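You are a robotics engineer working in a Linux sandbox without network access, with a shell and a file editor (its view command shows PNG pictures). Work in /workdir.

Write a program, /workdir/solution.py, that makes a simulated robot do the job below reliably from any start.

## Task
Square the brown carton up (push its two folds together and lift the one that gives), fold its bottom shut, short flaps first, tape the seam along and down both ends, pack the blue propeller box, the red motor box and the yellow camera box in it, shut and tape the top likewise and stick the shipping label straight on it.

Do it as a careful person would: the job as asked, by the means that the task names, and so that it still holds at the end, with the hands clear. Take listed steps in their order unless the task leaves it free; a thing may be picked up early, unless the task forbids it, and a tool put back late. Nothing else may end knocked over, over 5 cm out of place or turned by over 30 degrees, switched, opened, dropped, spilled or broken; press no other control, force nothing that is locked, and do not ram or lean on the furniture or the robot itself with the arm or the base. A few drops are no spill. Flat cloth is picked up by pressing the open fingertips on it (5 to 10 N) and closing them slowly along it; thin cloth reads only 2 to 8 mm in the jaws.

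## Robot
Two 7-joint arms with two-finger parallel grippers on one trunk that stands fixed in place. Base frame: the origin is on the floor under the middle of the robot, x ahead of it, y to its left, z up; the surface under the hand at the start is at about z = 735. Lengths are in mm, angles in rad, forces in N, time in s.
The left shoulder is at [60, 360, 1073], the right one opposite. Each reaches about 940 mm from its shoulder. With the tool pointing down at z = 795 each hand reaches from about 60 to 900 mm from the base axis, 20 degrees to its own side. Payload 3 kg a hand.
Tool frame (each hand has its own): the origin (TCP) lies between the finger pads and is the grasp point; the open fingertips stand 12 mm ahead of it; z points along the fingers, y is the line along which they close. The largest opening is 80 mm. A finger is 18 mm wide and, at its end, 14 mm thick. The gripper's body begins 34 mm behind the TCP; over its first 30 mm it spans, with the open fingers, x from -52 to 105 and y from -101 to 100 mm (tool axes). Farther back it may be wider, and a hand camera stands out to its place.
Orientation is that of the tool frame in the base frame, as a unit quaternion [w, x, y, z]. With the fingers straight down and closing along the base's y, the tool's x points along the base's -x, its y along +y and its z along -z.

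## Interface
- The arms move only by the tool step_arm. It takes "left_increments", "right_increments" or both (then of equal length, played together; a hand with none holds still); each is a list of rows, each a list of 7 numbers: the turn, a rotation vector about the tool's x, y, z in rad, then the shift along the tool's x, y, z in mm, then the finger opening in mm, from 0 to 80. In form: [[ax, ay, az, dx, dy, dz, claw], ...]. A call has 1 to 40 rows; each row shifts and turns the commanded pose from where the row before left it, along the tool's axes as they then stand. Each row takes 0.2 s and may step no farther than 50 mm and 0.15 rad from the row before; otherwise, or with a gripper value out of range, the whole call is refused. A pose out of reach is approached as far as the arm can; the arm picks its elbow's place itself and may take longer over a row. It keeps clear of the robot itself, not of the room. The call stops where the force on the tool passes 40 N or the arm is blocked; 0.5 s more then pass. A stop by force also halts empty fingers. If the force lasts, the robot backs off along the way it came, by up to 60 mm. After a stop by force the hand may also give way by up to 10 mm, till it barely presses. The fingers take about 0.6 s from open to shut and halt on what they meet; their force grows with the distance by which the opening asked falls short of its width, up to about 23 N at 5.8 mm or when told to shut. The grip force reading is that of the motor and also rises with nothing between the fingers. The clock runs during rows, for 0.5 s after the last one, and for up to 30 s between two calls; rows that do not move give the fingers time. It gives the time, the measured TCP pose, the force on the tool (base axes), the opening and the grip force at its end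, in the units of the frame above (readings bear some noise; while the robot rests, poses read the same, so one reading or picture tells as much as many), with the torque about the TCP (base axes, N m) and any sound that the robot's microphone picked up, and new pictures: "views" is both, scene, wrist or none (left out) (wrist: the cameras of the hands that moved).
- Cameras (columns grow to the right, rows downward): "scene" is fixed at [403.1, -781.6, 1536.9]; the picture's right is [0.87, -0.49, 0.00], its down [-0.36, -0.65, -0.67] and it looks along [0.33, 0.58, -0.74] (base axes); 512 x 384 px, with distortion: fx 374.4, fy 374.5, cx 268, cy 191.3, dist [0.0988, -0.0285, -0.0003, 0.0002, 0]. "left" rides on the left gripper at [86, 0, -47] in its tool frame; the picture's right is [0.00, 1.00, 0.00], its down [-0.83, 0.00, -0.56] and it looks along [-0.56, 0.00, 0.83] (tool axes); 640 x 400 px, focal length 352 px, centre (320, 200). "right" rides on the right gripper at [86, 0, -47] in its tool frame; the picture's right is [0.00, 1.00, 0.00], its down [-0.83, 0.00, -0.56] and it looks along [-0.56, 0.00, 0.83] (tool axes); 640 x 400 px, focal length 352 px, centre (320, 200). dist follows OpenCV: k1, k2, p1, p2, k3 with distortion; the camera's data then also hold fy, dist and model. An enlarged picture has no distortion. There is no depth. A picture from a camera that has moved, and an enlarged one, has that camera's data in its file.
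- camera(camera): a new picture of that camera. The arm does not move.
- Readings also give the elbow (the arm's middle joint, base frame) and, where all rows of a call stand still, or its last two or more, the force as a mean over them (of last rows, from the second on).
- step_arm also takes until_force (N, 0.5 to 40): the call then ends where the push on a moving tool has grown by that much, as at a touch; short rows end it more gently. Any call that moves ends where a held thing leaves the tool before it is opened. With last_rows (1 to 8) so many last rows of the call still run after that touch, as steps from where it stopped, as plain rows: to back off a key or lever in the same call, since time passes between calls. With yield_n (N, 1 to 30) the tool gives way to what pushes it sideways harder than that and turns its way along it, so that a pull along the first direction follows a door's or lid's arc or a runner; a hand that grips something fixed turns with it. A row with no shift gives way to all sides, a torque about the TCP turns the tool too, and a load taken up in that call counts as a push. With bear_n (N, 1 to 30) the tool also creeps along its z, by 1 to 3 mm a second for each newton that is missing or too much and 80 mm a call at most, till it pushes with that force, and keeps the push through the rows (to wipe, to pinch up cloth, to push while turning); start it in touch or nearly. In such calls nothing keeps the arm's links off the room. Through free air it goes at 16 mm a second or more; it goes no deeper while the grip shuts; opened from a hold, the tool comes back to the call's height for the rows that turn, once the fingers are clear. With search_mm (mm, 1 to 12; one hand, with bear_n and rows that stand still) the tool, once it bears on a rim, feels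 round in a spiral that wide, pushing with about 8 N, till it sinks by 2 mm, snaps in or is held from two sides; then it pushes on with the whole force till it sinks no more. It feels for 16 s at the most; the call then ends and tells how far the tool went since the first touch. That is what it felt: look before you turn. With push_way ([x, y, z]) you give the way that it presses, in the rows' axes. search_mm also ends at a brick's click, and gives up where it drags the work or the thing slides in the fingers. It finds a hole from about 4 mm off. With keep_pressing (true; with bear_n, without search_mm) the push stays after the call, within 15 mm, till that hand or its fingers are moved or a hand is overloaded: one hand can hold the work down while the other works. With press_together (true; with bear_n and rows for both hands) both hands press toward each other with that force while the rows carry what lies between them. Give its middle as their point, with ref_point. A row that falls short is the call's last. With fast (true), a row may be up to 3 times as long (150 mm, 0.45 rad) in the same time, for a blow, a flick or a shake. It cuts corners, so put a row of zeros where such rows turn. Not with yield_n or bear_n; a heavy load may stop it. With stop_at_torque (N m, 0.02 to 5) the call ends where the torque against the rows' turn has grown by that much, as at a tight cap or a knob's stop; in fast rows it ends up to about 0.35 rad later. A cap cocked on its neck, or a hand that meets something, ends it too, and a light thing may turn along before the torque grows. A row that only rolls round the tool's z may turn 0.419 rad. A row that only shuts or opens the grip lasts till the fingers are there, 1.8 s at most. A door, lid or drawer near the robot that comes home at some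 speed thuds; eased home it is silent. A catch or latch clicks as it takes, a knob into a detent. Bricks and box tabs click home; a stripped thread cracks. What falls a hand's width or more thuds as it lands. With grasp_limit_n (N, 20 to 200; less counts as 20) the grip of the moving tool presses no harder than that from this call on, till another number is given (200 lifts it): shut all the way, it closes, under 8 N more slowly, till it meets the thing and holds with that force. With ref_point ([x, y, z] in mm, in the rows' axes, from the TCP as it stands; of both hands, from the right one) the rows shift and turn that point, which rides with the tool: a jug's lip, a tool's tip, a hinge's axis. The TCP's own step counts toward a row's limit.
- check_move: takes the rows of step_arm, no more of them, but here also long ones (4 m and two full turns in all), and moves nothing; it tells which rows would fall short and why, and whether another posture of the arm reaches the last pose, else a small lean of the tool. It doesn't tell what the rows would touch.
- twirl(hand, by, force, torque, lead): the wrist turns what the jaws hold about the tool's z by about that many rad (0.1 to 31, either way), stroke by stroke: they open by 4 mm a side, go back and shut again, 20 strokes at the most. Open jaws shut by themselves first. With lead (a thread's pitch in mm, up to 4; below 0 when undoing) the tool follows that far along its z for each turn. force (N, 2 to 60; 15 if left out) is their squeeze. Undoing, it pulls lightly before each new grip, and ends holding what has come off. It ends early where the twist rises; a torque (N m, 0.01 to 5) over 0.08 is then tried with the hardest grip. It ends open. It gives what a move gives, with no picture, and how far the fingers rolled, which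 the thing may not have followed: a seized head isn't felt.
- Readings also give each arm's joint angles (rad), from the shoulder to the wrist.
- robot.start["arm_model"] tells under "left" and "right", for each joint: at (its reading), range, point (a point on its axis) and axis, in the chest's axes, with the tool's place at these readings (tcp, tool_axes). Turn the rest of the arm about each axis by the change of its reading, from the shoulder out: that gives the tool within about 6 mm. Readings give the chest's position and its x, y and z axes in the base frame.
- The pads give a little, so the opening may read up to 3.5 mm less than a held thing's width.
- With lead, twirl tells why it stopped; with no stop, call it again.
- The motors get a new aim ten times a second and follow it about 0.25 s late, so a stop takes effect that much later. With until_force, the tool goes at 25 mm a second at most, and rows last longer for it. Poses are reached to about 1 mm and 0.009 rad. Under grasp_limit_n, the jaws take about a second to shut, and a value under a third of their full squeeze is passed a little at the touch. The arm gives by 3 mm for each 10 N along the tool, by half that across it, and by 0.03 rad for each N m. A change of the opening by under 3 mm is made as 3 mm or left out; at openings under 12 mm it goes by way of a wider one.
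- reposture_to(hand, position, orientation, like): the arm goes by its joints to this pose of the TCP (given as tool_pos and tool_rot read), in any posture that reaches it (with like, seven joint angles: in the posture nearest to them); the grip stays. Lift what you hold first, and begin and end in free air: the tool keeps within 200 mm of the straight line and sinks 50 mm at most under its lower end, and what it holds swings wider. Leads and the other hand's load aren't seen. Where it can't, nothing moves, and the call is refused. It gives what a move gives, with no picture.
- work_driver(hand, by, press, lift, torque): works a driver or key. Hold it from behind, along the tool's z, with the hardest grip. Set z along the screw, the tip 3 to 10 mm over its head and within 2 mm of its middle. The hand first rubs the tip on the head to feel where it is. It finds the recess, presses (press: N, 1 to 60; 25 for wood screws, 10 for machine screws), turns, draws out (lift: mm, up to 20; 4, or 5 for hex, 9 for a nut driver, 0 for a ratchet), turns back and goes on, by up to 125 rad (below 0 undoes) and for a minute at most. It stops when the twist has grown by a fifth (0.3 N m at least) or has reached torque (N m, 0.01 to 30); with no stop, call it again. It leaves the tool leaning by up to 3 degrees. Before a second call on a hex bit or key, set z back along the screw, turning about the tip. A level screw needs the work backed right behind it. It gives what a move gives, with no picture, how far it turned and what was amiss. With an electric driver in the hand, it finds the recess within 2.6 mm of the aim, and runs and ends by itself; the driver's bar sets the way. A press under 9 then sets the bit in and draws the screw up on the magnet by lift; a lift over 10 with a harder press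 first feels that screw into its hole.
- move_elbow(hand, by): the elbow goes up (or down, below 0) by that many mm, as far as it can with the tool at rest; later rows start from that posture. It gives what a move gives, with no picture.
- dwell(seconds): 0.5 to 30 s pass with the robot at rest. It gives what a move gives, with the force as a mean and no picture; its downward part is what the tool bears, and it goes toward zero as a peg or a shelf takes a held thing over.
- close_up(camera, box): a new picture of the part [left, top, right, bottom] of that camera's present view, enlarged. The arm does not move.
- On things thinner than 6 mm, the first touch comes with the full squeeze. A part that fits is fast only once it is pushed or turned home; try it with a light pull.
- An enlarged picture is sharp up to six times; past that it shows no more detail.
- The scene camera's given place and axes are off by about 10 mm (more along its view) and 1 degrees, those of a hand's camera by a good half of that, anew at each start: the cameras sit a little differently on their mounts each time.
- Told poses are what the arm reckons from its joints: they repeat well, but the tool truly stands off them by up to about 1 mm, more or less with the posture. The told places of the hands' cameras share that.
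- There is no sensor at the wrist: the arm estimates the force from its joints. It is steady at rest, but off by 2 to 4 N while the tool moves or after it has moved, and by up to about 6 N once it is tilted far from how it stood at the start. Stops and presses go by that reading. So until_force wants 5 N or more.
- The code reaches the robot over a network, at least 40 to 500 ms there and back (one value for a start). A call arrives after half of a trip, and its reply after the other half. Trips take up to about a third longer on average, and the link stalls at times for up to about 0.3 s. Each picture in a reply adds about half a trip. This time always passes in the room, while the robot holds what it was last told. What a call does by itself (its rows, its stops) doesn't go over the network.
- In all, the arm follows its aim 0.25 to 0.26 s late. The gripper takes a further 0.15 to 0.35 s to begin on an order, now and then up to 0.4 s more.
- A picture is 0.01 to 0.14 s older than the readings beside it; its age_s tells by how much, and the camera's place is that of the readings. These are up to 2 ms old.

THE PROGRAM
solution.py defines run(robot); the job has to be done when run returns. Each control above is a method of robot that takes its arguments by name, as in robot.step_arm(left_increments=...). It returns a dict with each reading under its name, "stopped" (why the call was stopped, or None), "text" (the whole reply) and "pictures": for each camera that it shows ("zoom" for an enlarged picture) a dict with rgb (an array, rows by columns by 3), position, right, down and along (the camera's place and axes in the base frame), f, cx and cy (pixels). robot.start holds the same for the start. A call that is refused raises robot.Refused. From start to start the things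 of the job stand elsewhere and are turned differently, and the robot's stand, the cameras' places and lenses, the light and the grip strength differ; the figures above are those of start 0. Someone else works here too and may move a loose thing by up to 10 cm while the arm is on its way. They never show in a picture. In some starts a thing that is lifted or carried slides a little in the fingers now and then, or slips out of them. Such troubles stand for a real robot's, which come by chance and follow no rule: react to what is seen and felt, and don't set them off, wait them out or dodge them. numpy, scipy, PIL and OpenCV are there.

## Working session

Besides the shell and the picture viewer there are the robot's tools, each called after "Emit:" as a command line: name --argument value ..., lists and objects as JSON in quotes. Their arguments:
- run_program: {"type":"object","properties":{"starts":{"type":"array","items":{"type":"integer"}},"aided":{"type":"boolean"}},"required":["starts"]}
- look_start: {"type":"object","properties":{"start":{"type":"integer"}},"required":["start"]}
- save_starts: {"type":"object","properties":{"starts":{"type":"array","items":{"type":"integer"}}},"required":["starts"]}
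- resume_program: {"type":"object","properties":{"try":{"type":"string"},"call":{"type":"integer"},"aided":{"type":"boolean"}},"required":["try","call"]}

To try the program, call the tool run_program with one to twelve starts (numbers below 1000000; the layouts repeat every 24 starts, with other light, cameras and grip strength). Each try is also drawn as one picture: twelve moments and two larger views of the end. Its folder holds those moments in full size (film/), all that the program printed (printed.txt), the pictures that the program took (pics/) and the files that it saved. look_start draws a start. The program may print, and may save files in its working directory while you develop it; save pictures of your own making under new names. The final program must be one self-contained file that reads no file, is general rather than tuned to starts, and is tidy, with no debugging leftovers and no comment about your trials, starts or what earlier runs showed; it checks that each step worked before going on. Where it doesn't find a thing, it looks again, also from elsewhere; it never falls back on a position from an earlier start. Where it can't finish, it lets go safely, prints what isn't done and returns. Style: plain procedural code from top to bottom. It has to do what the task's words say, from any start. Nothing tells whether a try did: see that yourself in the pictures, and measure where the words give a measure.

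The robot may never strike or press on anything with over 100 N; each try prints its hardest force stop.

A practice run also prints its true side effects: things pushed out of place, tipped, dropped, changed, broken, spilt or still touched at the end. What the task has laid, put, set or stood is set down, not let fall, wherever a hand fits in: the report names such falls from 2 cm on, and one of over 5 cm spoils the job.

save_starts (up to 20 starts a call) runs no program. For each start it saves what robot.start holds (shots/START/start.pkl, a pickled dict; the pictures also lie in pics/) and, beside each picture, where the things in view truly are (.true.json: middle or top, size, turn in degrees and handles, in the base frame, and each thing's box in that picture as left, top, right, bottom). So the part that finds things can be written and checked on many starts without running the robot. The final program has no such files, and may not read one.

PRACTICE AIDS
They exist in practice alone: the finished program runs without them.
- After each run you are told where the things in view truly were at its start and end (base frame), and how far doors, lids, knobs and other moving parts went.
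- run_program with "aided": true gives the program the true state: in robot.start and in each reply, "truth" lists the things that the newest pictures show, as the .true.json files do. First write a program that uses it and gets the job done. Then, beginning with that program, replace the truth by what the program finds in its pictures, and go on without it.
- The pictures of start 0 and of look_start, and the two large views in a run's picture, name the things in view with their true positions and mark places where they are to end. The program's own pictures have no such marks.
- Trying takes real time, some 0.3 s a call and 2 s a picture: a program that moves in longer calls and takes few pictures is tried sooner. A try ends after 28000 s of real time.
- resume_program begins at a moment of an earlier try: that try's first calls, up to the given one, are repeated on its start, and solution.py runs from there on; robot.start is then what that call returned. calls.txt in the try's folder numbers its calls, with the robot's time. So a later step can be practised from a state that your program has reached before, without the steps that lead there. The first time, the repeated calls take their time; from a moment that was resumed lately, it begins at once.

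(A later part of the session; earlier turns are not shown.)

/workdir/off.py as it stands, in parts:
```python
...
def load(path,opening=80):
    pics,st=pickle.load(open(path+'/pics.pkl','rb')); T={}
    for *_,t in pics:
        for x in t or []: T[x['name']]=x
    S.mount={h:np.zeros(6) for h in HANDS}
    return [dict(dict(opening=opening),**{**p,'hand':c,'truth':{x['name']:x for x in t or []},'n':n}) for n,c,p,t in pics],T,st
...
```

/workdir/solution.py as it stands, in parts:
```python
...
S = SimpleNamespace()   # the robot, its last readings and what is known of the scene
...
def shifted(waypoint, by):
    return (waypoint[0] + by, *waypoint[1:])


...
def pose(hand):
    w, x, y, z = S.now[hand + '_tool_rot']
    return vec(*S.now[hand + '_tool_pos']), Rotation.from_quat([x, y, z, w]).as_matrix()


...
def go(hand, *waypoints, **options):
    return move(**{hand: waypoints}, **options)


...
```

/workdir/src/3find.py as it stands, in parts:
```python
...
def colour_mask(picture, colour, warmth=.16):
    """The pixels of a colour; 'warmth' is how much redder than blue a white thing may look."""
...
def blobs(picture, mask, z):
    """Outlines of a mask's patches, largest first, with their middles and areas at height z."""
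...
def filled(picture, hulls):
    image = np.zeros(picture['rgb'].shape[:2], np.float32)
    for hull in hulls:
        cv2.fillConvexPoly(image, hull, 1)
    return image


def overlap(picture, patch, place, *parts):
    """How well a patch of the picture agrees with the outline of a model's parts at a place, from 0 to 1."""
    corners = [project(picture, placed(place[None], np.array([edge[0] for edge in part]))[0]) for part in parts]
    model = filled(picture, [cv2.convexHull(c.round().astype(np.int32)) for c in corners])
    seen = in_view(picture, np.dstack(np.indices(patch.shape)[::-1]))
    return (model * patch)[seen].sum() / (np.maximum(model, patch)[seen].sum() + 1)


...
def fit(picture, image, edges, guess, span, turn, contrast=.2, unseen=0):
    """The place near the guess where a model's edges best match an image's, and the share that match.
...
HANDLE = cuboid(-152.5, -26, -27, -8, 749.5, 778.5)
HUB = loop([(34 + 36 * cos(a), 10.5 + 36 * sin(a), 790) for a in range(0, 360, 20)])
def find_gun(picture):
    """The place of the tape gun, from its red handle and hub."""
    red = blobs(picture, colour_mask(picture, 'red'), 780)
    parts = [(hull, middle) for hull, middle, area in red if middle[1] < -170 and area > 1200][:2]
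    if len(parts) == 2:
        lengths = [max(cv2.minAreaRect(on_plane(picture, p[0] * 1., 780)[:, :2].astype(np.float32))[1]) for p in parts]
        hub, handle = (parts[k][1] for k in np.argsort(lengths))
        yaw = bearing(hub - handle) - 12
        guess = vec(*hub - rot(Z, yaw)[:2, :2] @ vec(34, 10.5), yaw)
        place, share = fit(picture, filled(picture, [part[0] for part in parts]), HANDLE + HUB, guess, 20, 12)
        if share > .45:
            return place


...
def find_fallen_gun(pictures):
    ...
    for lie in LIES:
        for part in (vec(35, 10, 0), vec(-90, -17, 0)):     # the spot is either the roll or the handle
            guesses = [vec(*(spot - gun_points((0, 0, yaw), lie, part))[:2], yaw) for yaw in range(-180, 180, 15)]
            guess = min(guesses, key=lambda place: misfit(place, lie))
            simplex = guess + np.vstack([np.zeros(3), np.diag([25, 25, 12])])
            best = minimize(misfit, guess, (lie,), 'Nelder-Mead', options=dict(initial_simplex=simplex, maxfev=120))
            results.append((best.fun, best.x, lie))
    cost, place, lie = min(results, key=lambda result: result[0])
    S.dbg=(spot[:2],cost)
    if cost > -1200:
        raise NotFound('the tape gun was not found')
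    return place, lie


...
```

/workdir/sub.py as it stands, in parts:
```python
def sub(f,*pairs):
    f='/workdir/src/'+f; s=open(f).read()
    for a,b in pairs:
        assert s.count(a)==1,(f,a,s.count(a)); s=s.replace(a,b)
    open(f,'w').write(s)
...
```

```bash
cd /workdir && cat src/6seal.py && cat build.sh && cat g7.py
```

```text
# ---------------------------------------------------------------- shutting and taping

SIDES = {'left': 1, 'right': -1}


def on_long_flap(hand, top, angle, arm, pitch, face=1):
    """Shut fingertips on the outer (or, with face -1, inner) face of the long flap on the hand's side."""
    middle, _, left = axes(S.carton, top - 2)
    out = left * SIDES[hand]
    normal = face * (out * cos(angle) + Z * sin(angle))
    point = middle + out * 86.5 + arm * (Z * cos(angle) - out * sin(angle)) + 2 * normal
    azimuth = min(S.carton[2], 12) - 90 if hand == 'left' else S.carton[2] + 90
    return touching(point, normal, pointing(azimuth, pitch))


def reach_across(goals, height, posture='across'):
    """Bring both hands from their own sides to their goals, with the left arm in a posture that suits."""
    middle, _, left = axes(S.carton, height)
    reposture((np.minimum(middle + left * 210, (660, 400, height)), *goals['left'][1:]), POSTURES[posture])
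    travel(over=height - 60, **goals)


def sweep(paths):
    """Push both long flaps along these paths; after a jam, start over a little farther along the carton."""
    for aside in (0, 8, -8):
        by = axes(S.carton)[1] * aside
        with suppress(Blocked):
            return move(**{hand: [shifted(stop, by) for stop in path] for hand, path in paths.items()}, step=10)
    raise Trouble('a long flap jammed')


def short_flaps_are_down(top, spread):
    """Look into the carton: folded short flaps are much lighter than the gap between them."""
    look_at_carton(top - 20, standing_edges(top, spread))
    picture = photograph('right')
    points = placed(S.carton[None], grid(vec(-54, 54, -26, 26), np.arange(40, 70, 3.), top - 4).reshape(-1, 3))[0]
    light = sample(shades(picture).mean(2), project(picture, points)).reshape(4, -1).mean(1)
    return min(light[:2] - light[2:]) > .27


def fold_long_flaps(top, spread):
    """Crease both long flaps from the sides, right down, so that they spring back no more than half way."""
    def arcs(*angles):
        return {hand: [on_long_flap(hand, top, angle, 58, 32) for angle in angles] for hand in HANDS}

    if not short_flaps_are_down(top, spread):
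        raise Trouble('the short flaps did not stay down')
    reach_across({hand: back_off(path[0], 45) for hand, path in arcs(-spread - 12).items()}, top + 190)
    move(**arcs(-spread - 12), step=15)
    sweep(arcs(*np.linspace(-spread, 85, 9)))
    move(**{hand: [shifted(path[0], -Z * 13)] for hand, path in arcs(85).items()}, step=4)
    move(**{hand: path + [back_off(path[-1], 70)] for hand, path in arcs(65, 40).items()}, step=15)


def hold_shut(top):
    """Press both long flaps shut near one end with the left hand's open fingers, and see where the seam lies."""
    def pressing(z, opening):
        middle, ahead, _ = axes(S.carton, top + z + 12)
        return middle - ahead * 85, rot(Z, S.carton[2]) @ DOWN, opening

    travel(over=top + 110, right=viewpoint(vec(*S.carton[:2], top - 20), 400, S.carton[2] + 90, 15))
    reposture(shifted(pressing(140, 80), axes(S.carton)[2] * 110), POSTURES['down'])
    for attempt in range(3):
        look_at_carton(top - 20, standing_edges(top, -42), shut_edges(top), here=True)
        go('left', pressing(130, 80), pressing(80, 80))
        go('left', pressing(30, 80), pressing(22, 40), step=6)
        if not go('left', pressing(-9, 40), step=6, until_force=35) and pose('left')[0][2] < top + 16:
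            return look_at_carton(top - 20, shut_edges(top), here=True)
        go('left', pressing(130, 40), step=20)
    raise Trouble('the long flaps would not go shut')


def on_gun(middle, u, w, opening=0):
    """The right hand's grip on the tape gun whose nose points along u and whose roll stands out along w.

    The hand leans back so far that the handle's end bears on it and the heavy nose cannot droop.
    """
    return middle - u * 40 - w * 17, rot(w, -18.5) @ frame(-np.cross(u, w), -u), opening


def rolling(point, ahead, tilt, lean=0):
    """The grip that puts the gun's roller at a point, nose down, its handle tilted back from 'ahead' and leant left."""
    up = rot(ahead, -lean) @ Z
    u, w = ahead * sin(tilt) - up * cos(tilt), ahead * cos(tilt) + up * sin(tilt)
    return on_gun(point - u * 141.5 + w * 50.5, u, w)


def at_gun_rest(place, opening=0):
    return on_gun(*axes(place, 764), opening)


def look_for_gun():
    """Look where the gun was last, over the right of the table and behind the carton; it may have fallen over."""
    def finder(picture):
        pictures.append(picture)
        return find_gun(picture)

    middle, ahead, _ = axes(S.carton, 780)
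    pictures, views = [], around(vec(*S.gun[:2], 780) - X * 40, 330, lean=12)
    views += [viewpoint(vec(S.edge + 200, y, TABLE), 480, spin) for y, spin in ((-750, -45), (-550, 0), (-350, 60))]
    views += [viewpoint(middle + ahead * 175, 340, S.carton[2] + spin, lean) for spin, lean in ((70, 10), (170, -18))]
    try:
        S.gun, S.lie = seek('right', 'the tape gun', finder, views), 'hub up'
    except NotFound:
        S.gun, S.lie = find_fallen_gun(pictures)


def room_at_gun(p, R, opening):
    """How well the right hand and forearm clear the carton in a pose, and how well the arm reaches that pose."""
    twist = wrap(lean_and_spin(R)[1] - bearing(p - SHOULDER['right']) - 45)
    forearm = p - R @ Z * 207 + grid(vec(-190, -140, -90, -40), vec(0, 65, 130), -65).reshape(-1, 3)
    clearance = gap(np.vstack([p + hand_points(opening) @ R.T, forearm]), [(S.carton, 125, 92, S.top + 10)])
    return min(clearance - 4, 715 - stretch('right', p, R), 140 - abs(twist))


def draw_gun(goal):
    """Press the fingertips on the gun's roll or handle and slide it to a place, first sideways to clear the carton."""
    def pressing(share, spot, opening, spin, lean, aside):
        turn = np.clip(wrap(goal[2] - S.gun[2]), -70, 70)
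        place = S.gun + vec(*goal[:2] - S.gun[:2], turn) * share ** vec(2.5, 1, 2)
        point = placed(place[None], spot[None])[0, 0]
        R = rot(rot(Z, bearing(point - SHOULDER['right']) + aside) @ Y, -lean) @ rot(Z, spin + place[2]) @ DOWN
        return *touching(point, Z, R)[:2], opening

    holds = [(vec(35, 10, 792), 40, spin) for spin in range(0, 360, 15) if S.lie in ('hub up', 'plate up')]
    holds += [(gun_points((0, 0, 0), S.lie, vec(-80, -17.5, 0)) + Z * 16.5, 30, spin) for spin in (-90, 90)]
    leans = (0, 0), (15, 0), (15, 70), (27, 0), (27, 40), (27, 80)
    ways = [[pressing(share, *hold, *lean) for share in np.linspace(0, 1, 7)] for lean in leans for hold in holds]
    way = max(ways, key=lambda way: min(room_at_gun(*way[0]), 0) * 9 + min(20, *(room_at_gun(*stop) for stop in way)))
    if room_at_gun(*way[0]) < -12:
        raise Trouble('the tape gun is out of reach')
    travel(over=S.top + 80, right=shifted(way[0], Z * 50))
    go('right', way[0], step=6)
    go('right', *way[:1] * 4, *way, step=8, bear_n=14)
    S.aim['right'] = pose('right')
    go('right', shifted(S.aim['right'], Z * 40))
    S.gun = goal


def roll_gun():
    """Take a fallen gun by its handle, roll it toward hub up as far as the hand can, and set it down."""
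    def lowest(roll, opening):
        rolled = rot(axes(S.gun)[1], roll) @ R
        return vec(*handle[:2], TABLE + 6 - min(hand_points(80) @ rolled[2])), rolled, opening

    handle, R = gun_points(S.gun, S.lie, vec(-55, -17.5, 0)), at_gun_rest(S.gun)[1]
    roll = {'plate up': 78, 'on its roll': 40, 'on its roller': -40}[S.lie]
    travel(over=900, right=(handle + Z * 60, R, 70))
    if not go('right', (handle, R), step=12, until_force=12) and 18 < grip('right', 0) < 40:
        go('right', (handle + Z * 60, R), shifted(lowest(roll, 0), Z * 60), step=15)
        go('right', lowest(roll, 0), step=5, until_force=8)
        grip('right', 80)
        go('right', *[lowest(np.clip(roll, -limit, limit), 80) for limit in (65, 52, 40)], step=6, turn=4)
    go('right', (*back_off(S.aim['right'], 70), 80), shifted(back_off(S.aim['right'], 80), Z * 70), step=12)


def shift_gun():
    """Bring a gun that cannot be taken as it lies a step nearer to lying hub up in its place."""
    in_the_open = vec(S.edge + 200, -580, -25)
    way = in_the_open - S.gun
    if S.lie == 'hub up':
        draw_gun(S.gun_home)
    elif S.lie == 'on its nose' or np.linalg.norm(way[:2]) > 70 or abs(wrap(way[2])) > 35:
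        draw_gun(in_the_open)
    else:
        roll_gun()


def take_gun():
    """Pick the gun up by its handle; False if the hand does not get at it where it lies."""
    for attempt in range(4):
        if S.lie != 'hub up' or room_at_gun(*at_gun_rest(S.gun, 80)) < 0:
            return False
        travel(over=900, right=shifted(at_gun_rest(S.gun, 80), Z * 75))
        if confirm_gun(photograph('right')):
            with suppress(Blocked):
                go('right', shifted(at_gun_rest(S.gun, 60), Z * 40))
                if not go('right', at_gun_rest(S.gun, 60), step=12, until_force=12) and 18 < grip('right', 0) < 26:
                    go('right', shifted(at_gun_rest(S.gun), Z * 45), step=15)
                    return True
            grip('right', 60)
            go('right', shifted(S.aim['right'], Z * 100))
            look_for_gun()
            return False
        look_for_gun()
    raise Trouble('the tape gun could not be picked up')


def put_gun_back():
    S.gun = S.gun_home
    place = at_gun_rest(S.gun)
    go('right', *swing('right', S.aim['right'], shifted(place, Z * 45)),
       *[shifted(place, Z * z) for z in (20, 13, 7, 3, 1)])
    grip('right', 60)
    go('right', shifted(S.aim['right'], Z * 130))


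def steadying(place, top):
    """The left hand's open fingertips on the shut carton, beside the seam and clear of the gun at the near end."""
    middle, ahead, left = axes(place, top)
    return *touching(middle + ahead * 30 + left * 34, Z, rot(Z, place[2] - 90) @ rot(Y, -14) @ DOWN)[:2], 80


def tape_seam(top):
    """Roll tape up the far end, along the seam and down the near end, and cut it."""
    middle, ahead, left = axes(S.carton, top)

    def roller(x, z, tilt, y=0, lean=0):
        nose = ahead * sin(tilt) - Z * cos(tilt)
        return rolling(middle + ahead * x + left * y + Z * z + nose * deeper, ahead, tilt, lean)

    end, deeper = 123.3, 0
    far, near = (-53, -60) if top == BOTTOM else (-48, -49)     # how far down the ends the roller goes
    go('right', roller(end, 815 - top, 42, -300, 22), roller(end + 30, far, 22, -155, 4), roller(end + 30, far, 8),
       *[roller(end + out, far, 8) for out in (22, 16, 12, 8, 4, 0, -3, -5, -5)])
    go('right', roller(end - 9, -25, 8), roller(end - 10, -5, 8), step=4)
    go('right', roller(end - 10, 8, 8), roller(end - 10, 19, 8),
       roller(end - 24, 19, 8), roller(end - 24, 7, 8), step=4)
    for _ in range(2):      # the arm gives by 6.5 mm when the roller presses as it should
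        deeper += 6.5 - (pose('right')[0] - S.aim['right'][0])[2]
        go('right', roller(end - 24, 7, 8), step=4)
    go('right', roller(end - 55, 7, 8), step=6)
    holder = steadying(S.carton, top)
    go('left', shifted(S.aim['left'], Z * 18), shifted(S.aim['left'], Z * 35 - ahead * 20 + left * 40),
       shifted(S.aim['left'], Z * 50 + left * 230), step=25)
    go('right', roller(40, 6, 12), roller(-13, 6, 25), roller(-63, 6, 40),
       roller(20 - end, 5, 50), roller(10 - end, 5, 55), step=8)
    travel(over=top + 70, left=shifted(holder, Z * 15))
    go('left', shifted(holder, -Z * 10), step=5)
    go('right', roller(-end - 10, 5, 60), roller(-end - 14, 0, 70), roller(-end - 14, -8, 85), step=5, turn=4)
    go('right', roller(-end + 1, -8, 85), roller(-end + 1, -8, 85), step=4)
    go('right', roller(-end + 1, near, 85), step=5)
    go('right', roller(-end - 4, near, 60), roller(-end - 4, near, 38), step=10, turn=4)
    away = [(-end - 30, near, 44), (-end - 36, near + 10, 40, -160), (20, 815 - top, 42, -300, 22)]
    move(right=[roller(*stop) for stop in away] + [shifted(at_gun_rest(S.gun_home), Z * 45)],
         left=[shifted(holder, Z * z + left * y) for z, y in ((-10, 0), (30, 0), (90, 200))])


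def taping_place():
    """Where the carton will stand: on the table, clear of its neighbours and within reach of both hands."""
    needs = [grid(np.linspace(-125, 125, 11), vec(-95, 100), TABLE), grid(vec(125, 160), vec(-35, 0, 35), TABLE),
             grid(np.linspace(-102, 102, 7), vec(130, 170, 210), TABLE), grid(vec(-45, 45), vec(250, 300, 350), TABLE)]
    points = np.vstack([need.reshape(-1, 3) for need in needs])     # the carton, the gun's nose and the left hand

    def margins(place):
        middle, ahead, _ = axes(place, BOTTOM)
        p, R, _ = rolling(middle - ahead * 137, ahead, 80)
        return vec(place[0] - S.edge - 100, S.edge + 200 - place[0], place[1] - S.gun[1] - 290,
                   gap(placed(place[None], points)[0], [feeder()]) - 10,
                   np.linalg.norm(p - 207 * R[:, 2] - SHOULDER['right']) - 265,
                   800 - reach('right', *rolling(middle + ahead * 160, ahead, 8)[:2]),
                   770 - reach('left', *steadying(place, BOTTOM)[:2]))

    places = np.stack(np.meshgrid(np.arange(580, 700, 6.), np.arange(-210, -80, 10.), np.arange(0, 29, 4.)), -1)
    return min(places.reshape(-1, 3),
               key=lambda place: np.exp(-margins(place) / 8).sum() + abs(place[2]) / 100 + abs(place[1] + 130) / 300)


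def shows_tape(picture, origin, along, across, stretch):
    """Whether the middle of a face differs in colour from its sides all along a stretch."""
    points = origin + np.arange(*stretch, 6)[:, None, None] * along + vec(-40, -11, 11, 40)[:, None] * across
    colours = sample(cv2.GaussianBlur(shades(picture), (0, 0), 1.2), project(picture, points))
    contrast = np.linalg.norm(colours[:, 1:3].mean(1) - colours[:, ::3].mean(1), axis=1)
    return np.sum(contrast < .07) < 2


def tape_seen(top):
    """Whether there is tape on the seam, on the far end and on the near end."""
    travel(over=top + 130, left=REST['left'], right=viewpoint(vec(*S.carton[:2], top - 20), 400, S.carton[2] + 90, 15))
    look_at_carton(top - 20, standing_edges(top, -42), shut_edges(top), here=True)
    middle, ahead, left = axes(S.carton, top)
    taped = [shows_tape(photograph('right'), middle, ahead, left, (-114, 115))]
    for end, spin, lean in ((1, 180, 18), (-1, 0, 0)):
        R = rot(Z, S.carton[2] + spin) @ rot(Y, lean) @ DOWN
        travel(over=top + 110, right=(middle + ahead * end * 225 + Z * 130 - R @ vec(86, 0, -47), R, 80))
        taped.append(shows_tape(photograph('right'), middle + ahead * end * 123, -Z, left, (9, 52)))
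    return taped


def slide_back():
    """Slide the upright, shut carton back to its place if the gun has pushed it away."""
    for attempt in range(3):
        way = S.standing - S.carton
        if np.linalg.norm(way[:2]) < 10 and abs(way[2]) < 4:
            return
        drag(S.standing, vec(0, 0, TOP + 3), 90)
        look_at_carton(TOP - 20, shut_edges(TOP))


def free_right_hand():
    """After a mishap, put the gun back if it is still held; if it has slipped, it lies somewhere below the hand."""
    with suppress(Slipped):
        if S.claw['right'] == 0 and grip('right', 0) > 15:
            go('right', shifted(S.aim['right'], Z * 60))
            travel(over=S.top + 190, right=shifted(at_gun_rest(S.gun_home), Z * 45))
            return put_gun_back()
    S.gun = vec(*(pose('right')[0] - pose('right')[1] @ X * 40)[:2], S.gun[2])
    grip('right', 80)


def tape(top):
    """Hold the long flaps shut and tape them, until the tape is seen to lie as it should."""
    S.top = top
    for attempt in range(5):
        hold_shut(top)
        look_for_gun()
        if S.gun_home is None:      # a gun at the limit of the arm's reach goes back a little nearer
            nearer = np.clip(stretch('right', *at_gun_rest(S.gun)[:2]) - 703, 0, 35)
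            S.gun_home = S.gun + unit((SHOULDER['right'] - S.gun) * (1, 1, 0)) * nearer
        try:
            if take_gun():
                tape_seam(top)
                put_gun_back()
            else:
                shift_gun()
                continue
        except (Slipped, Blocked, OutOfReach):
            free_right_hand()
        seam, *ends = tape_seen(top)
        tidy_gun()
        if seam and all(ends):
            return
        if seam and any(ends) and top == TOP:
            slide_back()
    raise Trouble('the tape did not take')


def tidy_gun():
    """See that the gun lies where it was found."""
    for attempt in range(10):
        look_for_gun()
        way = S.gun_home - S.gun
        if S.lie == 'hub up' and np.linalg.norm(way[:2]) < 20 and abs(wrap(way[2])) < 12:
            return
        try:
            if take_gun():
                put_gun_back()
            else:
                shift_gun()
        except (Slipped, Blocked, OutOfReach):
            free_right_hand()
        look_at_carton(S.top - 20, standing_edges(S.top, -42), shut_edges(S.top))
    raise Trouble('the tape gun could not be put back')
#!/bin/bash
# build.sh [devrun.py]: final = src/[1-9]*.py ; dev = final + dev.py + run override on stdin
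cd /workdir; cat src/[1-9]*.py > solution.py
if [ "$1" = dev ]; then cat src/dev.py - >> solution.py; fi
python3 -m py_compile solution.py
from off import *
from multiprocessing import Pool
import re
def sets(run):
    P,T,st=load(run); out=[]; cur=[]
    P=[p for p in P if p['hand']=='right']
    n=11 if run.split('/')[-1][:3]=='130' else 9
    # sets end with a known last view; take the final one of failed runs plus those found by spacing
    return P,st,n
def job(a):
    run,end=a
    P,st,n=sets(run); vars(S).update(st); pics=P[end-n:end or None]
    tr=[t for t in (p['truth'].get('red tape gun') for p in pics) if t]
    t=time.time()
    try: r=find_fallen_gun(pics)
    except Trouble as e: r=None
    return run,tr and (tr[-1]['centre'],tr[-1]['yaw'],tr[-1]['tilt']),r,getattr(S,'dbg',None),round(time.time()-t,1)
if __name__=='__main__':
    J=[('runs/130_start%d'%s,0) for s in(141,145,146,150,142)]+[('runs/129_start%d'%s,0) for s in(141,142,143,144,145,146,147,148)]+[('runs/122_start101',0)]
    with Pool(2) as p:
        for r in p.map(job,J): print(*r)
```

```bash
cd /workdir && cat src/1core.py | sed -n 1,260p; cat off.py; cat sub.py
```

```text
"""Erect a carton, pack three boxes in it, tape it shut and label it.

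Lengths are in mm and angles in degrees. A pose is (position, rotation matrix), and a waypoint
is a pose with an optional finger opening. A place on the table is (x, y, yaw).
"""
from contextlib import suppress
from types import SimpleNamespace

import cv2
import numpy as np
from scipy.optimize import least_squares, minimize
from scipy.spatial.transform import Rotation

X, Y, Z = np.eye(3)
HANDS = ('left', 'right')
SHOULDER = {'left': np.array([60., 360., 1073.]), 'right': np.array([60., -360., 1073.])}
TABLE = 735.
SAFE = 1090.            # a fingertip at this height clears everything on the table

S = SimpleNamespace()   # the robot, its last readings and what is known of the scene


class Trouble(Exception):
    """A step did not work."""


class NotFound(Trouble):
    """A thing could not be seen."""


class OutOfReach(Trouble):
    """An arm could not follow its path."""


class Blocked(Trouble):
    """A move ran into something."""


class Slipped(Trouble):
    """What a hand held has left it."""


# ---------------------------------------------------------------- geometry

def vec(*values):
    return np.array(values, float)


def unit(v):
    return np.asarray(v, float) / np.linalg.norm(v)


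def sin(angle):
    return np.sin(np.radians(angle))


def cos(angle):
    return np.cos(np.radians(angle))


def wrap(angle, period=360):
    return (angle + period / 2) % period - period / 2


def bearing(v):
    return np.degrees(np.arctan2(v[1], v[0]))


def rot(axis, angle):
    return Rotation.from_rotvec(unit(axis) * np.radians(angle)).as_matrix()


def frame(z, x):
    """The tool's orientation with its fingers along z and its camera side toward x."""
    z = unit(z)
    x = unit(x - z * (x @ z))
    return np.column_stack([x, np.cross(z, x), z])


DOWN = frame(-Z, -X)


def pointing(azimuth, pitch, roll=0):
    """The hand points toward the azimuth and down by the pitch; unrolled, its camera is on top."""
    return rot(Z, azimuth) @ rot(Y, pitch) @ rot(X, roll) @ frame(X, Z)


def axes(place, z=TABLE):
    """The origin, forward axis and left axis of a place."""
    return vec(place[0], place[1], z), rot(Z, place[2]) @ X, rot(Z, place[2]) @ Y


def shifted(waypoint, by):
    return (waypoint[0] + by, *waypoint[1:])


def back_off(waypoint, distance):
    return shifted(waypoint, -waypoint[1][:, 2] * distance)


def touching(point, normal, R):
    """The waypoint at which the shut fingertips just touch a surface, their middle over this point."""
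    return point + normal * (np.abs(normal @ R) @ vec(9, 14, 0)) - R[:, 2] * 12, R, 0


# ---------------------------------------------------------------- motion

def pose(hand):
    w, x, y, z = S.now[hand + '_tool_rot']
    return vec(*S.now[hand + '_tool_pos']), Rotation.from_quat([x, y, z, w]).as_matrix()


def force(hand):
    return vec(*S.now[hand + '_contact_force'])


def width(hand):
    return S.now[hand + '_grip_width']


def move(step=45, turn=8, **options):
    """Take the hands named in the options through their waypoints, side by side."""
    paths = {hand: options.pop(hand) for hand in HANDS if hand in options}
    rows = {hand: [] for hand in paths}
    for i in range(max(map(len, paths.values()))):
        goals = {hand: path[min(i, len(path) - 1)] for hand, path in paths.items()}
        turns = {hand: Rotation.from_matrix(S.aim[hand][1].T @ goals[hand][1]).as_rotvec() for hand in paths}
        count = int(np.ceil(max(max(np.linalg.norm(goals[hand][0] - S.aim[hand][0]) / step,
                                    np.degrees(np.linalg.norm(turns[hand])) / turn, 1) for hand in paths)))
        for hand, goal in goals.items():
            p, R = S.aim[hand]
            if len(goal) > 2:
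                S.claw[hand] = goal[2]
            for k in range(count):
                now = R @ Rotation.from_rotvec(turns[hand] * k / count).as_matrix()
                row = [*turns[hand] / count, *now.T @ (goal[0] - p) / count, S.claw[hand]]
                rows[hand].append([float(v) for v in row])
            S.aim[hand] = goal[:2]
    for i in range(0, max(map(len, rows.values())), 40):
        S.now = S.robot.step_arm(**{hand + '_increments': r[i:i + 40] for hand, r in rows.items()}, **options)
        if S.now['stopped'] or 'short' in S.now['text']:
            for hand in paths:
                S.aim[hand] = pose(hand)
            if 'left the tool' in S.now['text']:
                raise Slipped('a thing slipped out of the fingers')
            if 'until_force' in options and S.now['stopped']:
                return True
            if S.now['stopped']:
                raise Blocked('a hand ran into something')
            raise OutOfReach('a pose is out of reach')
    return False


def go(hand, *waypoints, **options):
    return move(**{hand: waypoints}, **options)


def grip(hand, opening, **options):
    """Set the fingers, give them time, and tell how wide they stand."""
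    go(hand, *[(*S.aim[hand], opening)] * 3, **options)
    return width(hand)


def lean_and_spin(R):
    """Split an orientation into a lean from straight down and a spin about the vertical."""
    axis = np.cross(-Z, R[:, 2])
    lean = axis / max(np.linalg.norm(axis), 1e-9) * np.arccos(np.clip(-R[2, 2], -1, 1))
    return lean, bearing(Rotation.from_rotvec(-lean).as_matrix() @ R @ DOWN.T @ X)


def swing(hand, start, goal):
    """Waypoints from one pose to another that turn the wrist the way its last joint allows."""
    side = 1 if hand == 'left' else -1
    ends = []
    for p, R in (start[:2], goal[:2]):
        lean, spin = lean_and_spin(R)
        middle = bearing(p - 207 * R[:, 2] - SHOULDER[hand]) - 45 * side
        ends.append(vec(*p, *lean, middle + wrap(spin - middle)))
    change = ends[1] - ends[0]
    count = int(max(abs(change[6]) / 24, np.linalg.norm(change[3:6]) / .4)) + 1
    steps = [ends[0] + change * k / count for k in range(1, count + 1)]
    return [(s[:3], Rotation.from_rotvec(s[3:6]).as_matrix() @ rot(Z, s[6]) @ DOWN, *goal[2:]) for s in steps]


def stretch(hand, p, R):
    """How far an arm is stretched in a pose, up to the wrist, which stands 88 mm off the tool's axis."""
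    x, y, z = (p - SHOULDER[hand]) @ R
    return np.hypot(z - 207, np.hypot(x, y) - 88)


def raised(hand, waypoint, height):
    """The waypoint lifted to a height, and drawn toward the shoulder if it would be out of reach there."""
    p, R = waypoint[:2]
    if p[2] >= height:
        return waypoint
    inward = unit((SHOULDER[hand] - p) * (1, 1, 0))
    back = next((d for d in range(0, 150, 5) if stretch(hand, vec(*p[:2], height) + inward * d, R) < 710), 0)
    return vec(*p[:2], height) + inward * back, *waypoint[1:]


def route(hand, goal, over):
    """Waypoints up to the height 'over', across and down to the goal."""
    up = raised(hand, S.aim[hand], over)
    return [up, *swing(hand, up, raised(hand, goal, over)), goal]


# Joint angles near which the left arm has room for each way of holding the hand, and the right arm leaves room for it.
POSTURES = {'down': [.4, .4, 0, 1.9, 0, 1, .6], 'level': [.9, .8, 0, 2.1, -2.3, 1.4, -.2],
            'edgewise': [.1, .1, .1, 2.3, -1.8, .4, .4], 'across': [.6, .7, -.1, 1.7, 1.4, .9, 1],
            'across, rolled': [.9, .5, -.3, 1.9, 1.9, .7, -2.1], 'right elbow out': [0, .8, .45, 1.1, -.45, 1.35, -.7]}
REST = {'left': (vec(420, 300, SAFE), DOWN, 80), 'right': (vec(520, -520, SAFE), DOWN, 80)}


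def reposture(goal, like, hand='left'):
    """Rise to the goal's height and take an arm there by its joints; if there is no way, try poses near by."""
    p, R = S.aim[hand]
    start = vec(*p[:2], max(p[2], goal[0][2]))
    x, y, z, w = Rotation.from_matrix(goal[1]).as_quat()
    for share, aside in ((0, (0, 0, 0)), (0, (35, 0, 25)), (.5, (35, 0, 25)), (1, (0, 0, 60)), (1, (70, 0, 90))):
        with suppress(OutOfReach, S.robot.Refused):
            go(hand, (start + (goal[0] + aside - start) * share, R, *goal[2:]))
            S.now = S.robot.reposture_to(hand=hand, position=[float(v) for v in goal[0] + aside],
                                         orientation=[float(v) for v in (w, x, y, z)], like=[float(v) for v in like])
            S.aim[hand] = pose(hand)
            if S.now['stopped']:
                raise Blocked('a hand ran into something')
            return go(hand, goal) if any(aside) else None
    go(hand, *swing(hand, S.aim[hand], goal))


def unwound(hand):
    """The joint angles that undo a shoulder which has turned the long way round, or None if it has not."""
    q = S.now[hand + '_joint angles']
    if q[1] < 0 and abs(q[0]) > 1.7:
        return [q[0] - np.pi * np.sign(q[0]), -q[1], q[2] - np.pi * np.sign(q[2]), *q[3:]]


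def arrive(hand, goal, over):
    """Finish a hand's journey, if it has not come to its goal or has come there with its shoulder wound up."""
    like = unwound(hand)
    if like:
        go(hand, *route(hand, REST[hand][:2], over))
        reposture((vec(*goal[0][:2], max(goal[0][2], over) + 45), *goal[1:]), like, hand)
    p, R = pose(hand)
    turned = np.degrees(Rotation.from_matrix(R.T @ goal[1]).magnitude())
    if np.linalg.norm(p - goal[0]) > 1.6 or turned > 2:
        S.aim[hand] = p, R
        go(hand, *route(hand, goal, over) if np.linalg.norm((p - goal[0])[:2]) > 10 or turned > 6 else [goal])


def travel(over=SAFE, **goals):
    """Bring hands through free air to their goals: together, or in turn if they hinder each other."""
    routes = {hand: route(hand, goal, over) for hand, goal in goals.items()}
    longest = max(map(len, routes.values()))
    with suppress(OutOfReach):
        move(**{hand: r[:-1] + r[-2:-1] * (longest - len(r)) + r[-1:] for hand, r in routes.items()})
    try:
        for hand in goals:
            arrive(hand, goals[hand], over)
    except OutOfReach:
import glob,pickle,time,sys
for f in sorted(glob.glob('/workdir/src/[1-9]*.py')): exec(open(f).read())
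np.set_printoptions(suppress=True,precision=2,linewidth=200)
def load(path,opening=80):
    pics,st=pickle.load(open(path+'/pics.pkl','rb')); T={}
    for *_,t in pics:
        for x in t or []: T[x['name']]=x
    S.mount={h:np.zeros(6) for h in HANDS}
    return [dict(dict(opening=opening),**{**p,'hand':c,'truth':{x['name']:x for x in t or []},'n':n}) for n,c,p,t in pics],T,st
def show(ims,cols=3,sc=1,out='v/a.png'):
    ims=list(ims)+[0*ims[0]]*(-len(ims)%cols)
    cv2.imwrite(out,cv2.resize(np.vstack([np.hstack(ims[i:i+cols]) for i in range(0,len(ims),cols)]),None,fx=sc,fy=sc,interpolation=cv2.INTER_AREA)[...,::-1])
def draw(p,edges,place,im=None,col=(0,255,0)):
    im=p['rgb'].copy() if im is None else im
    for e in edges:
        a,b=project(p,placed(vec(*place)[None],np.array(e[:2]))[0]); cv2.line(im,tuple((a*16).astype(int)),tuple((b*16).astype(int)),col,1,cv2.LINE_AA,4)
    return im
def err(p,t,dy=0,per=360): return None if p is None else (p-vec(*t['centre'][:2],0)+Z*(wrap(p[2]-t['yaw']-dy,per)-p[2])).round(1)
def ortho(p,place,z,xr,yr,res=.4,st=20):
    xs,ys=np.arange(*xr,res),np.arange(yr[1],yr[0],-res); G=grid(xs,ys,z).swapaxes(0,1); W=placed(vec(*place)[None],G.reshape(-1,3))[0].reshape(G.shape)
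    o=sample(p['rgb'],project(p,W)).copy(); g=o.copy()
    if st:
        for v in range(-600,600,st): cv2.line(g,(int((v-xs[0])/res),0),(int((v-xs[0])/res),3000),(0,255,0) if v else (0,0,255)); cv2.line(g,(0,int((ys[0]-v)/res)),(3000,int((ys[0]-v)/res)),(0,255,0) if v else (0,0,255))
    return cv2.addWeighted(o,.7,g,.3,0)
def sub(f,*pairs):
    f='/workdir/src/'+f; s=open(f).read()
    for a,b in pairs:
        assert s.count(a)==1,(f,a,s.count(a)); s=s.replace(a,b)
    open(f,'w').write(s)
def redef(f,name,new):
    import re
    f='/workdir/src/'+f; s=open(f).read()
    m=re.search(r'^def %s\(.*?(?=^\S|\Z)'%name,s.replace('\n)','\n '),re.S|re.M); assert m,name
    tail=m.group(0)[len(m.group(0).rstrip('\n')):]
    open(f,'w').write(s[:m.start()]+new.strip('\n')+(tail if new.strip() else '')+s[m.end():])
```

```bash
cd /workdir && ls runs/*/pics.pkl | awk -F/ '{print $2}' | tr '\n' ' ' ; grep -n "find_gun" src/*.py
cat > g8.py <<'E'
from off import *
from multiprocessing import Pool
def fg(picture):
    red = blobs(picture, colour_mask(picture, 'red'), 780)
    parts = [(hull, middle) for hull, middle, area in red if middle[1] < -170 and area > 1200][:2]
    if len(parts) == 2:
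        place=find_gun(picture)
        if place is not None:
            return place, overlap(picture, filled(picture, [part[0] for part in parts]), place, HANDLE, HUB)
def job(run):
    P,T,st=load(run); vars(S).update(st); out=[]
    for p in P:
        if p['hand']!='right': continue
        t=p['truth'].get('red tape gun')
        if not t: continue
        r=fg(p)
        if r: out.append((p['n'],round(r[1],2),round(t['tilt']),round(np.linalg.norm(r[0][:2]-t['centre'][:2]))))
    return run,out
if __name__=='__main__':
    J=sorted(r[:-9] for r in glob.glob('runs/1[23]*/pics.pkl'))[-30:]
    with Pool(2) as p:
        for r in p.imap(job,J): print(r[0],*['%d:%.2f/t%d/e%d'%x for x in r[1]],flush=True)
E
timeout 400 python3 g8.py
```

```text
036_start12 036_start19 036_start20 036_start5 037_start19 038_start19 039_start19 040_start19 041_start19 042_start19 043_start19 044_start19 045_start19 046_start19 047_start19 048_start19 049_start19 050_start19 051_start19 052_start19 053_start19 054_start19 055_start19 056_start19 057_start19 058_start19 060_start19 061_start19 062_start19 063_start19 064_start19 065_start19 066_start19 067_start19 068_start19 069_start19 070_start19 071_start19 072_start19 073_start19 074_start19 075_start19 076_start19 077_start19 078_start19 079_start19 080_start19 081_start19 082_start0 082_start12 082_start15 082_start8 083_start0 083_start1 083_start15 083_start18 083_start2 083_start3 083_start4 083_start5 084_start1 084_start11 084_start12 084_start15 084_start2 084_start3 084_start5 084_start7 085_start7 086_start1 086_start12 086_start19 086_start2 086_start5 086_start7 087_start10 087_start13 087_start14 087_start16 087_start17 087_start20 087_start21 087_start22 087_start23 087_start6 087_start8 087_start9 088_start1 088_start10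 088_start11 088_start12 088_start13 088_start2 088_start21 088_start5 088_start6 088_start7 088_start8 088_start9 089_start2 089_start8 090_start1 090_start10 090_start11 090_start12 090_start13 090_start15 090_start19 090_start21 090_start5 090_start6 090_start7 090_start9 091_start13 092_start11 093_start13 094_start13 095_start13 096_start24 096_start25 096_start35 096_start37 097_start35 098_start26 098_start27 098_start28 098_start29 098_start30 098_start31 098_start32 098_start33 098_start34 098_start36 098_start38 098_start39 099_start29 100_start29 101_start36 102_start40 102_start41 102_start42 102_start43 102_start44 102_start45 102_start46 102_start47 102_start48 102_start49 102_start50 102_start51 103_start50 104_start27 104_start43 105_start40 106_start40 107_start41 107_start44 107_start45 107_start51 107_start52 107_start53 107_start54 107_start55 107_start56 107_start57 107_start58 107_start59 108_start59 109_start59 110_start55 110_start59 110_start60 110_start61 110_start62 110_start63 110_start64 110_start65 110_start66 110_start67 110_start68 110_start69 111_start61 112_start61 113_start61 114_start61 115_start50 115_start61 115_start68 116_start61 117_start62 119_start71 119_start82 119_start83 119_start84 119_start85 119_start86 119_start87 119_start88 119_start89 119_start90 119_start91 119_start92 120_start90 121_start71 122_start100 122_start101 122_start102 122_start103 122_start104 122_start93 122_start94 122_start95 122_start96 122_start97 122_start98 122_start99 123_start105 123_start106 123_start107 123_start108 123_start109 123_start110 123_start111 123_start112 123_start113 123_start114 123_start115 123_start116 126_start118 126_start130 126_start63 127_start130 128_start130 129_start141 129_start142 129_start143 129_start144 129_start145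 129_start146 129_start147 129_start148 130_start141 130_start142 130_start144 130_start145 130_start146 130_start149 130_start150 130_start151 src/3find.py:167:def find_gun(picture):
src/4boxes.py:32:    S.gun = first('right', 'the tape gun', find_gun, -560)
src/6seal.py:97:        return find_gun(picture)
runs/123_start108 157:0.90/t0/e2 347:0.88/t0/e1
runs/123_start109 6:0.96/t0/e2 142:0.92/t0/e2 317:0.92/t0/e2
runs/123_start110 9:0.91/t0/e2 111:0.93/t0/e1 147:0.95/t0/e1 287:0.96/t0/e1 322:0.94/t0/e1
runs/123_start111 145:0.94/t0/e1 319:0.94/t0/e1
runs/123_start112 9:0.93/t0/e1 113:0.88/t0/e3 147:0.93/t0/e0 284:0.93/t0/e1 286:0.90/t0/e2 319:0.94/t0/e1
runs/123_start113 144:0.91/t0/e1 319:0.89/t0/e2
runs/123_start114 9:0.86/t0/e3 124:0.88/t0/e2 160:0.93/t0/e1 309:0.90/t0/e5 343:0.92/t0/e2
runs/123_start115 9:0.91/t0/e1 43:0.90/t0/e1 147:0.93/t0/e1 322:0.93/t0/e2
runs/123_start116 9:0.92/t0/e2 134:0.94/t0/e2 281:0.90/t0/e0 315:0.85/t0/e1
runs/126_start118 9:0.90/t0/e1 156:0.88/t0/e1
runs/126_start130 9:0.92/t0/e3 140:0.94/t0/e1
runs/126_start63 136:0.93/t0/e0
runs/127_start130 99:0.95/t0/e2 119:0.92/t0/e3 134:0.94/t0/e3 148:0.95/t0/e3 167:0.91/t0/e2 178:0.95/t0/e2 188:0.95/t0/e3 204:0.94/t0/e1 215:0.95/t0/e2 221:0.94/t0/e2
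runs/128_start130 99:0.95/t0/e2 203:0.93/t0/e1 214:0.94/t0/e2
runs/129_start141
runs/129_start142 136:0.93/t0/e1 223:0.88/t0/e1 239:0.90/t0/e2 253:0.91/t0/e2 306:0.88/t0/e5 320:0.89/t0/e1
runs/129_start143 9:0.92/t0/e3
runs/129_start144 9:0.88/t0/e3
runs/129_start145
runs/129_start146 9:0.93/t0/e1 100:0.91/t0/e2 176:0.92/t0/e4 178:0.91/t0/e0 189:0.94/t0/e1 201:0.92/t0/e2
runs/129_start147
runs/129_start148 9:0.91/t0/e1
runs/130_start141
runs/130_start142 175:0.43/t90/e22 222:0.67/t90/e16 266:0.66/t90/e17
runs/130_start144 9:0.87/t0/e3 271:0.93/t0/e2 284:0.93/t0/e1 330:0.91/t0/e2 341:0.93/t0/e0 354:0.93/t0/e0
runs/130_start145
runs/130_start146 9:0.93/t0/e0 90:0.92/t0/e1
runs/130_start149 232:0.92/t0/e1 245:0.93/t0/e0 294:0.94/t0/e1 308:0.92/t0/e0
runs/130_start150 9:0.91/t0/e4 106:0.93/t0/e2 108:0.90/t0/e3
runs/130_start151 9:0.91/t0/e0 110:0.91/t0/e3 260:0.94/t0/e3 277:0.88/t0/e3 324:0.90/t0/e2 339:0.95/t0/e2
```

```bash
cd /workdir && sed -i "s#runs/1\[23\]\*/pics.pkl'))\[-30:\]#runs/1[012]*/pics.pkl'))[-105:-30]#; s#for x in r\[1\]\],flush#for x in r[1] if x[1]<.83],len(r[1]),flush#" g8.py && timeout 400 python3 g8.py 2>&1 | tr '\n' ';' ; sed -n 1,60p src/4boxes.py
```

```text
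runs/100_start29 0;runs/101_start36 0;runs/102_start40 4;runs/102_start41 1;runs/102_start42 2;runs/102_start43 5;runs/102_start44 5;runs/102_start45 2;runs/102_start46 3;runs/102_start47 5;runs/102_start48 12;runs/102_start49 4;runs/102_start50 4;runs/102_start51 0;runs/103_start50 0;runs/104_start27 0;runs/104_start43 1;runs/105_start40 1;runs/106_start40 0;runs/107_start41 2;runs/107_start44 5;runs/107_start45 3;runs/107_start51 3;runs/107_start52 3;runs/107_start53 3;runs/107_start54 3;runs/107_start55 2;runs/107_start56 6;runs/107_start57 6;runs/107_start58 7;runs/107_start59 6;runs/108_start59 1;runs/109_start59 6;runs/110_start55 3;runs/110_start59 2;runs/110_start60 3;runs/110_start61 5;runs/110_start62 4;runs/110_start63 0;runs/110_start64 3;runs/110_start65 3;runs/110_start66 4;runs/110_start67 4;runs/110_start68 12;runs/110_start69 2;runs/111_start61 0;runs/112_start61 0;runs/113_start61 0;runs/114_start61 0;runs/115_start50 1;runs/115_start61 2;runs/115_start68 1;runs/116_start61 0;runs/117_start62 0;runs/119_start71 3;runs/119_start82 4;runs/119_start83 2;runs/119_start84 3;runs/119_start85 4;runs/119_start86 6;runs/119_start87 2;runs/119_start88 4;runs/119_start89 5;runs/119_start90 7;runs/119_start91 3;runs/119_start92 3;runs/120_start90 4;runs/121_start71 2;runs/122_start100 3;runs/122_start101 0;runs/122_start102 3;runs/122_start103 3;runs/122_start104 4;runs/122_start93 2;runs/122_start94 3;
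# ---------------------------------------------------------------- survey

def survey():
    """Calibrate the cameras, find everything and choose where to work."""
    views = [((vec(400, 150, 1190), rot(Y, -8) @ DOWN), (vec(400, -430, 1190), rot(Y, -8) @ DOWN)),
             ((vec(620, 260, 1080), rot(Z, -90) @ DOWN), (vec(620, -440, 1080), rot(Z, 90) @ DOWN)),
             ((vec(620, 100, 1000), rot(Z, 45) @ DOWN), (vec(620, -340, 1000), rot(Z, -45) @ DOWN))]
    pictures = {hand: [] for hand in HANDS}
    for left, right in views:
        travel(over=0, left=left, right=right)
        for hand in HANDS:
            pictures[hand].append(photograph(hand))
    S.clear = 900

    def first(hand, what, finder, y):
        for picture in pictures[hand]:
            found = finder(picture)
            if found is not None:
                return found
        return seek(hand, what, finder, around(vec(S.edge + 220, y, TABLE), 420))

    S.edge, S.end = find_table(pictures['left'][1], pictures['left'][0])
    guess = vec(S.edge + 190, -170, 0)
    S.carton = find_carton(pictures['right'][0], FLAT, guess, 150, 40, least=-1)
    calibrate(pictures)
    S.carton = first('right', 'the carton', lambda p: find_carton(p, FLAT, guess, 150, 40), -250)
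    calibrate(pictures)     # the second round finds more of the grain
    S.edge, S.end = find_table(pictures['left'][1], pictures['left'][0])
    S.boxes = {colour: first('left', f'the {colour} box', lambda p: find_box(p, colour), 120) for colour in BOXES}
    S.label = first('left', 'the label', find_label, 120)
    S.gun = first('right', 'the tape gun', find_gun, -560)
    roll = placed(S.gun[None], vec(35, 10, 0)[None])[0, 0]
    S.lying = vec(S.edge + 85, max(-135, roll[1] + 378), 0)
    S.standing = taping_place()
    S.upright = vec(min(S.standing[0] - 6, max(S.edge + 85, 630)), -120, -24)
    S.parking = max(S.lying[1] + 215, S.standing[1] + 225)


# ---------------------------------------------------------------- handling the boxes

# How each box is held for packing: the hand's lean, and how far from the box's middle it grips.
HOLDS = {'blue': (14, 11), 'red': (10, -22), 'yellow': (22, 10)}


def hand_points(opening):
    """Points on the outside of the fingers, the gripper's body and its camera, in tool axes."""
    half = opening / 2
    finger = (half, 12), (half + 14, 12), (half + 26, -8)
    points = [(x, s * y, z) for x in (-10, 10) for s in (-1, 1) for y, z in finger]
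    points += [(x, y, z) for x in (-19, 19) for y in np.linspace(-102, 102, 9) for z in (-34, -100)]
    points += [(x, y, z) for x in (-52, 80, 115) for y in (-17, 17) for z in (-45, -85)]
    return np.array(points + [(50 * cos(a), 50 * sin(a), z) for a in range(0, 360, 45) for z in (-112, -160, -200)])


def gap(points, solids):
    """The least distance from points to solids, each a place, half a length, half a width and a top."""
    least = np.inf
    for place, length, breadth, top in solids:
        local = (points - vec(*place[:2], top)) @ rot(Z, place[2])
```

```bash
cd /workdir && python3 - <<'E'
from sub import *
sub('3find.py',("    S.dbg=(spot[:2],cost)\n",""),("cost > -1200","cost > -5000"),
("""        place, share = fit(picture, filled(picture, [part[0] for part in parts]), HANDLE + HUB, guess, 20, 12)
        if share > .45:
""","""        patch = filled(picture, [part[0] for part in parts])
        place, share = fit(picture, patch, HANDLE + HUB, guess, 20, 12)
        if share > .45 and overlap(picture, patch, place, HANDLE, HUB) > .74:
"""))
sub('6seal.py',("""    go('right', way[0], step=6)
    go('right', *way[:1] * 4, *way, step=8, bear_n=14)
""","""    if go('right', way[0], step=6, until_force=12) and (pose('right')[0] - way[0][0])[2] > 12:
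        return go('right', shifted(S.aim['right'], Z * 60))
    go('right', *way[:1] * 4, *way, step=8, bear_n=14)
"""))
E
./build.sh; awk 'length>120' solution.py; python3 -m pyflakes solution.py 2>&1 | head; python3 - <<'E'
import re
s=open('/workdir/solution.py').read()
print(len(s.splitlines()), '\n\n\n\n' in s)
for n in re.findall(r'^(?:def |class )?([A-Za-z_]+)(?:\(| =)',s,re.M):
    if len(re.findall(r'\b'+n+r'\b',s))<2: print('unused',n)
for a in set(re.findall(r'\bS\.(\w+)',s)):
    if len(re.findall(r'\bS\.'+a+r'\b',s))<2: print('S once',a)
print([l for l in s.splitlines() if 'print' in l or 'open(' in l or 'truth' in l])
E
diff <(cat src_124/[1-9]*.py) solution.py | grep -c '^[<>]'; cat src/9run.py
```

```text
python3.13: No module named pyflakes
1941 False
["            print(f'Stopped, because {trouble}. Not done: ' + ', '.join(list(STEPS)[k:]) + '.')", "    print('The carton is packed, taped and labelled.')"]
167


# ---------------------------------------------------------------- the job

def square_carton():
    for attempt in range(3):
        drag_carton()
        if square_up(harder=attempt):
            step_onto_roof()
            return true_up()
    raise Trouble('the folds of the flat carton could not be caught')


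def fold_bottom():
    crease_bottom_short_flaps()
    stand_bottom_up()
    fold_long_flaps(BOTTOM, 0)


def tape_bottom():
    tape(BOTTOM)


def open_top():
    turn_over()
    look_at_carton(TOP, standing_edges(TOP, 0, True))
    slide(S.upright, 0)
    look_at_carton(TOP, standing_edges(TOP, 0, True))
    spread_long_flaps()


def fold_top():
    rest('left')
    look_at_carton(TOP, OPEN)
    for attempt in range(2):
        crease_top_short_flaps()
        travel(over=960, left=REST['left'])
        if short_flaps_are_down(TOP, SPREAD):
            slide(S.standing, SPREAD)
            return fold_long_flaps(TOP, SPREAD)
    raise Trouble('the short flaps did not stay down')


def tape_top():
    tape(TOP)


def hands_clear():
    rest(*HANDS)


STEPS = {
    'finding the things': survey,
    'clearing room for the work': clear_the_table,
    'squaring the carton up': square_carton,
    'folding the bottom shut': fold_bottom,
    'taping the bottom': tape_bottom,
    'turning the carton over': open_top,
    'packing the boxes': pack_boxes,
    'folding the top shut': fold_top,
    'taping the top': tape_top,
    'sticking the label on': stick_label,
    'taking the hands away': hands_clear,
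}


def let_go_safely():
    """Lower what the hands hold until it rests, open them and draw them away."""
    S.aim = {hand: pose(hand) for hand in HANDS}
    loaded = [hand for hand in HANDS if S.claw[hand] == 0 and width(hand) > 1]
    if S.carrying:
        loaded = HANDS
    with suppress(Trouble, S.robot.Refused):
        if loaded == ['right'] and width('right') > 15:     # the tape gun
            free_right_hand()
        elif loaded:
            drop = min(S.aim[hand][0][2] for hand in loaded) - TABLE - 25
            move(**{hand: [shifted(S.aim[hand], -Z * drop)] for hand in loaded}, step=8, until_force=8)
    with suppress(Trouble, S.robot.Refused):
        move(**{hand: [(*S.aim[hand], min(width(hand) + 20, 80))] * 3 for hand in HANDS})
        move(**{hand: [back_off(S.aim[hand], 70)] for hand in HANDS}, step=15)
    with suppress(Trouble, S.robot.Refused):
        hands_clear()


def run(robot):
    begin(robot)
    for k, step in enumerate(STEPS.values()):
        try:
            step()
        except (Trouble, robot.Refused) as trouble:
            let_go_safely()
            print(f'Stopped, because {trouble}. Not done: ' + ', '.join(list(STEPS)[k:]) + '.')
            return
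    print('The carton is packed, taped and labelled.')
```

```bash
cd /workdir && cp solution.py v/final_131.py && rm -rf src_131 && cp -r src src_131 && tail -3 solution.py
```

```text
            print(f'Stopped, because {trouble}. Not done: ' + ', '.join(list(STEPS)[k:]) + '.')
            return
    print('The carton is packed, taped and labelled.')
```

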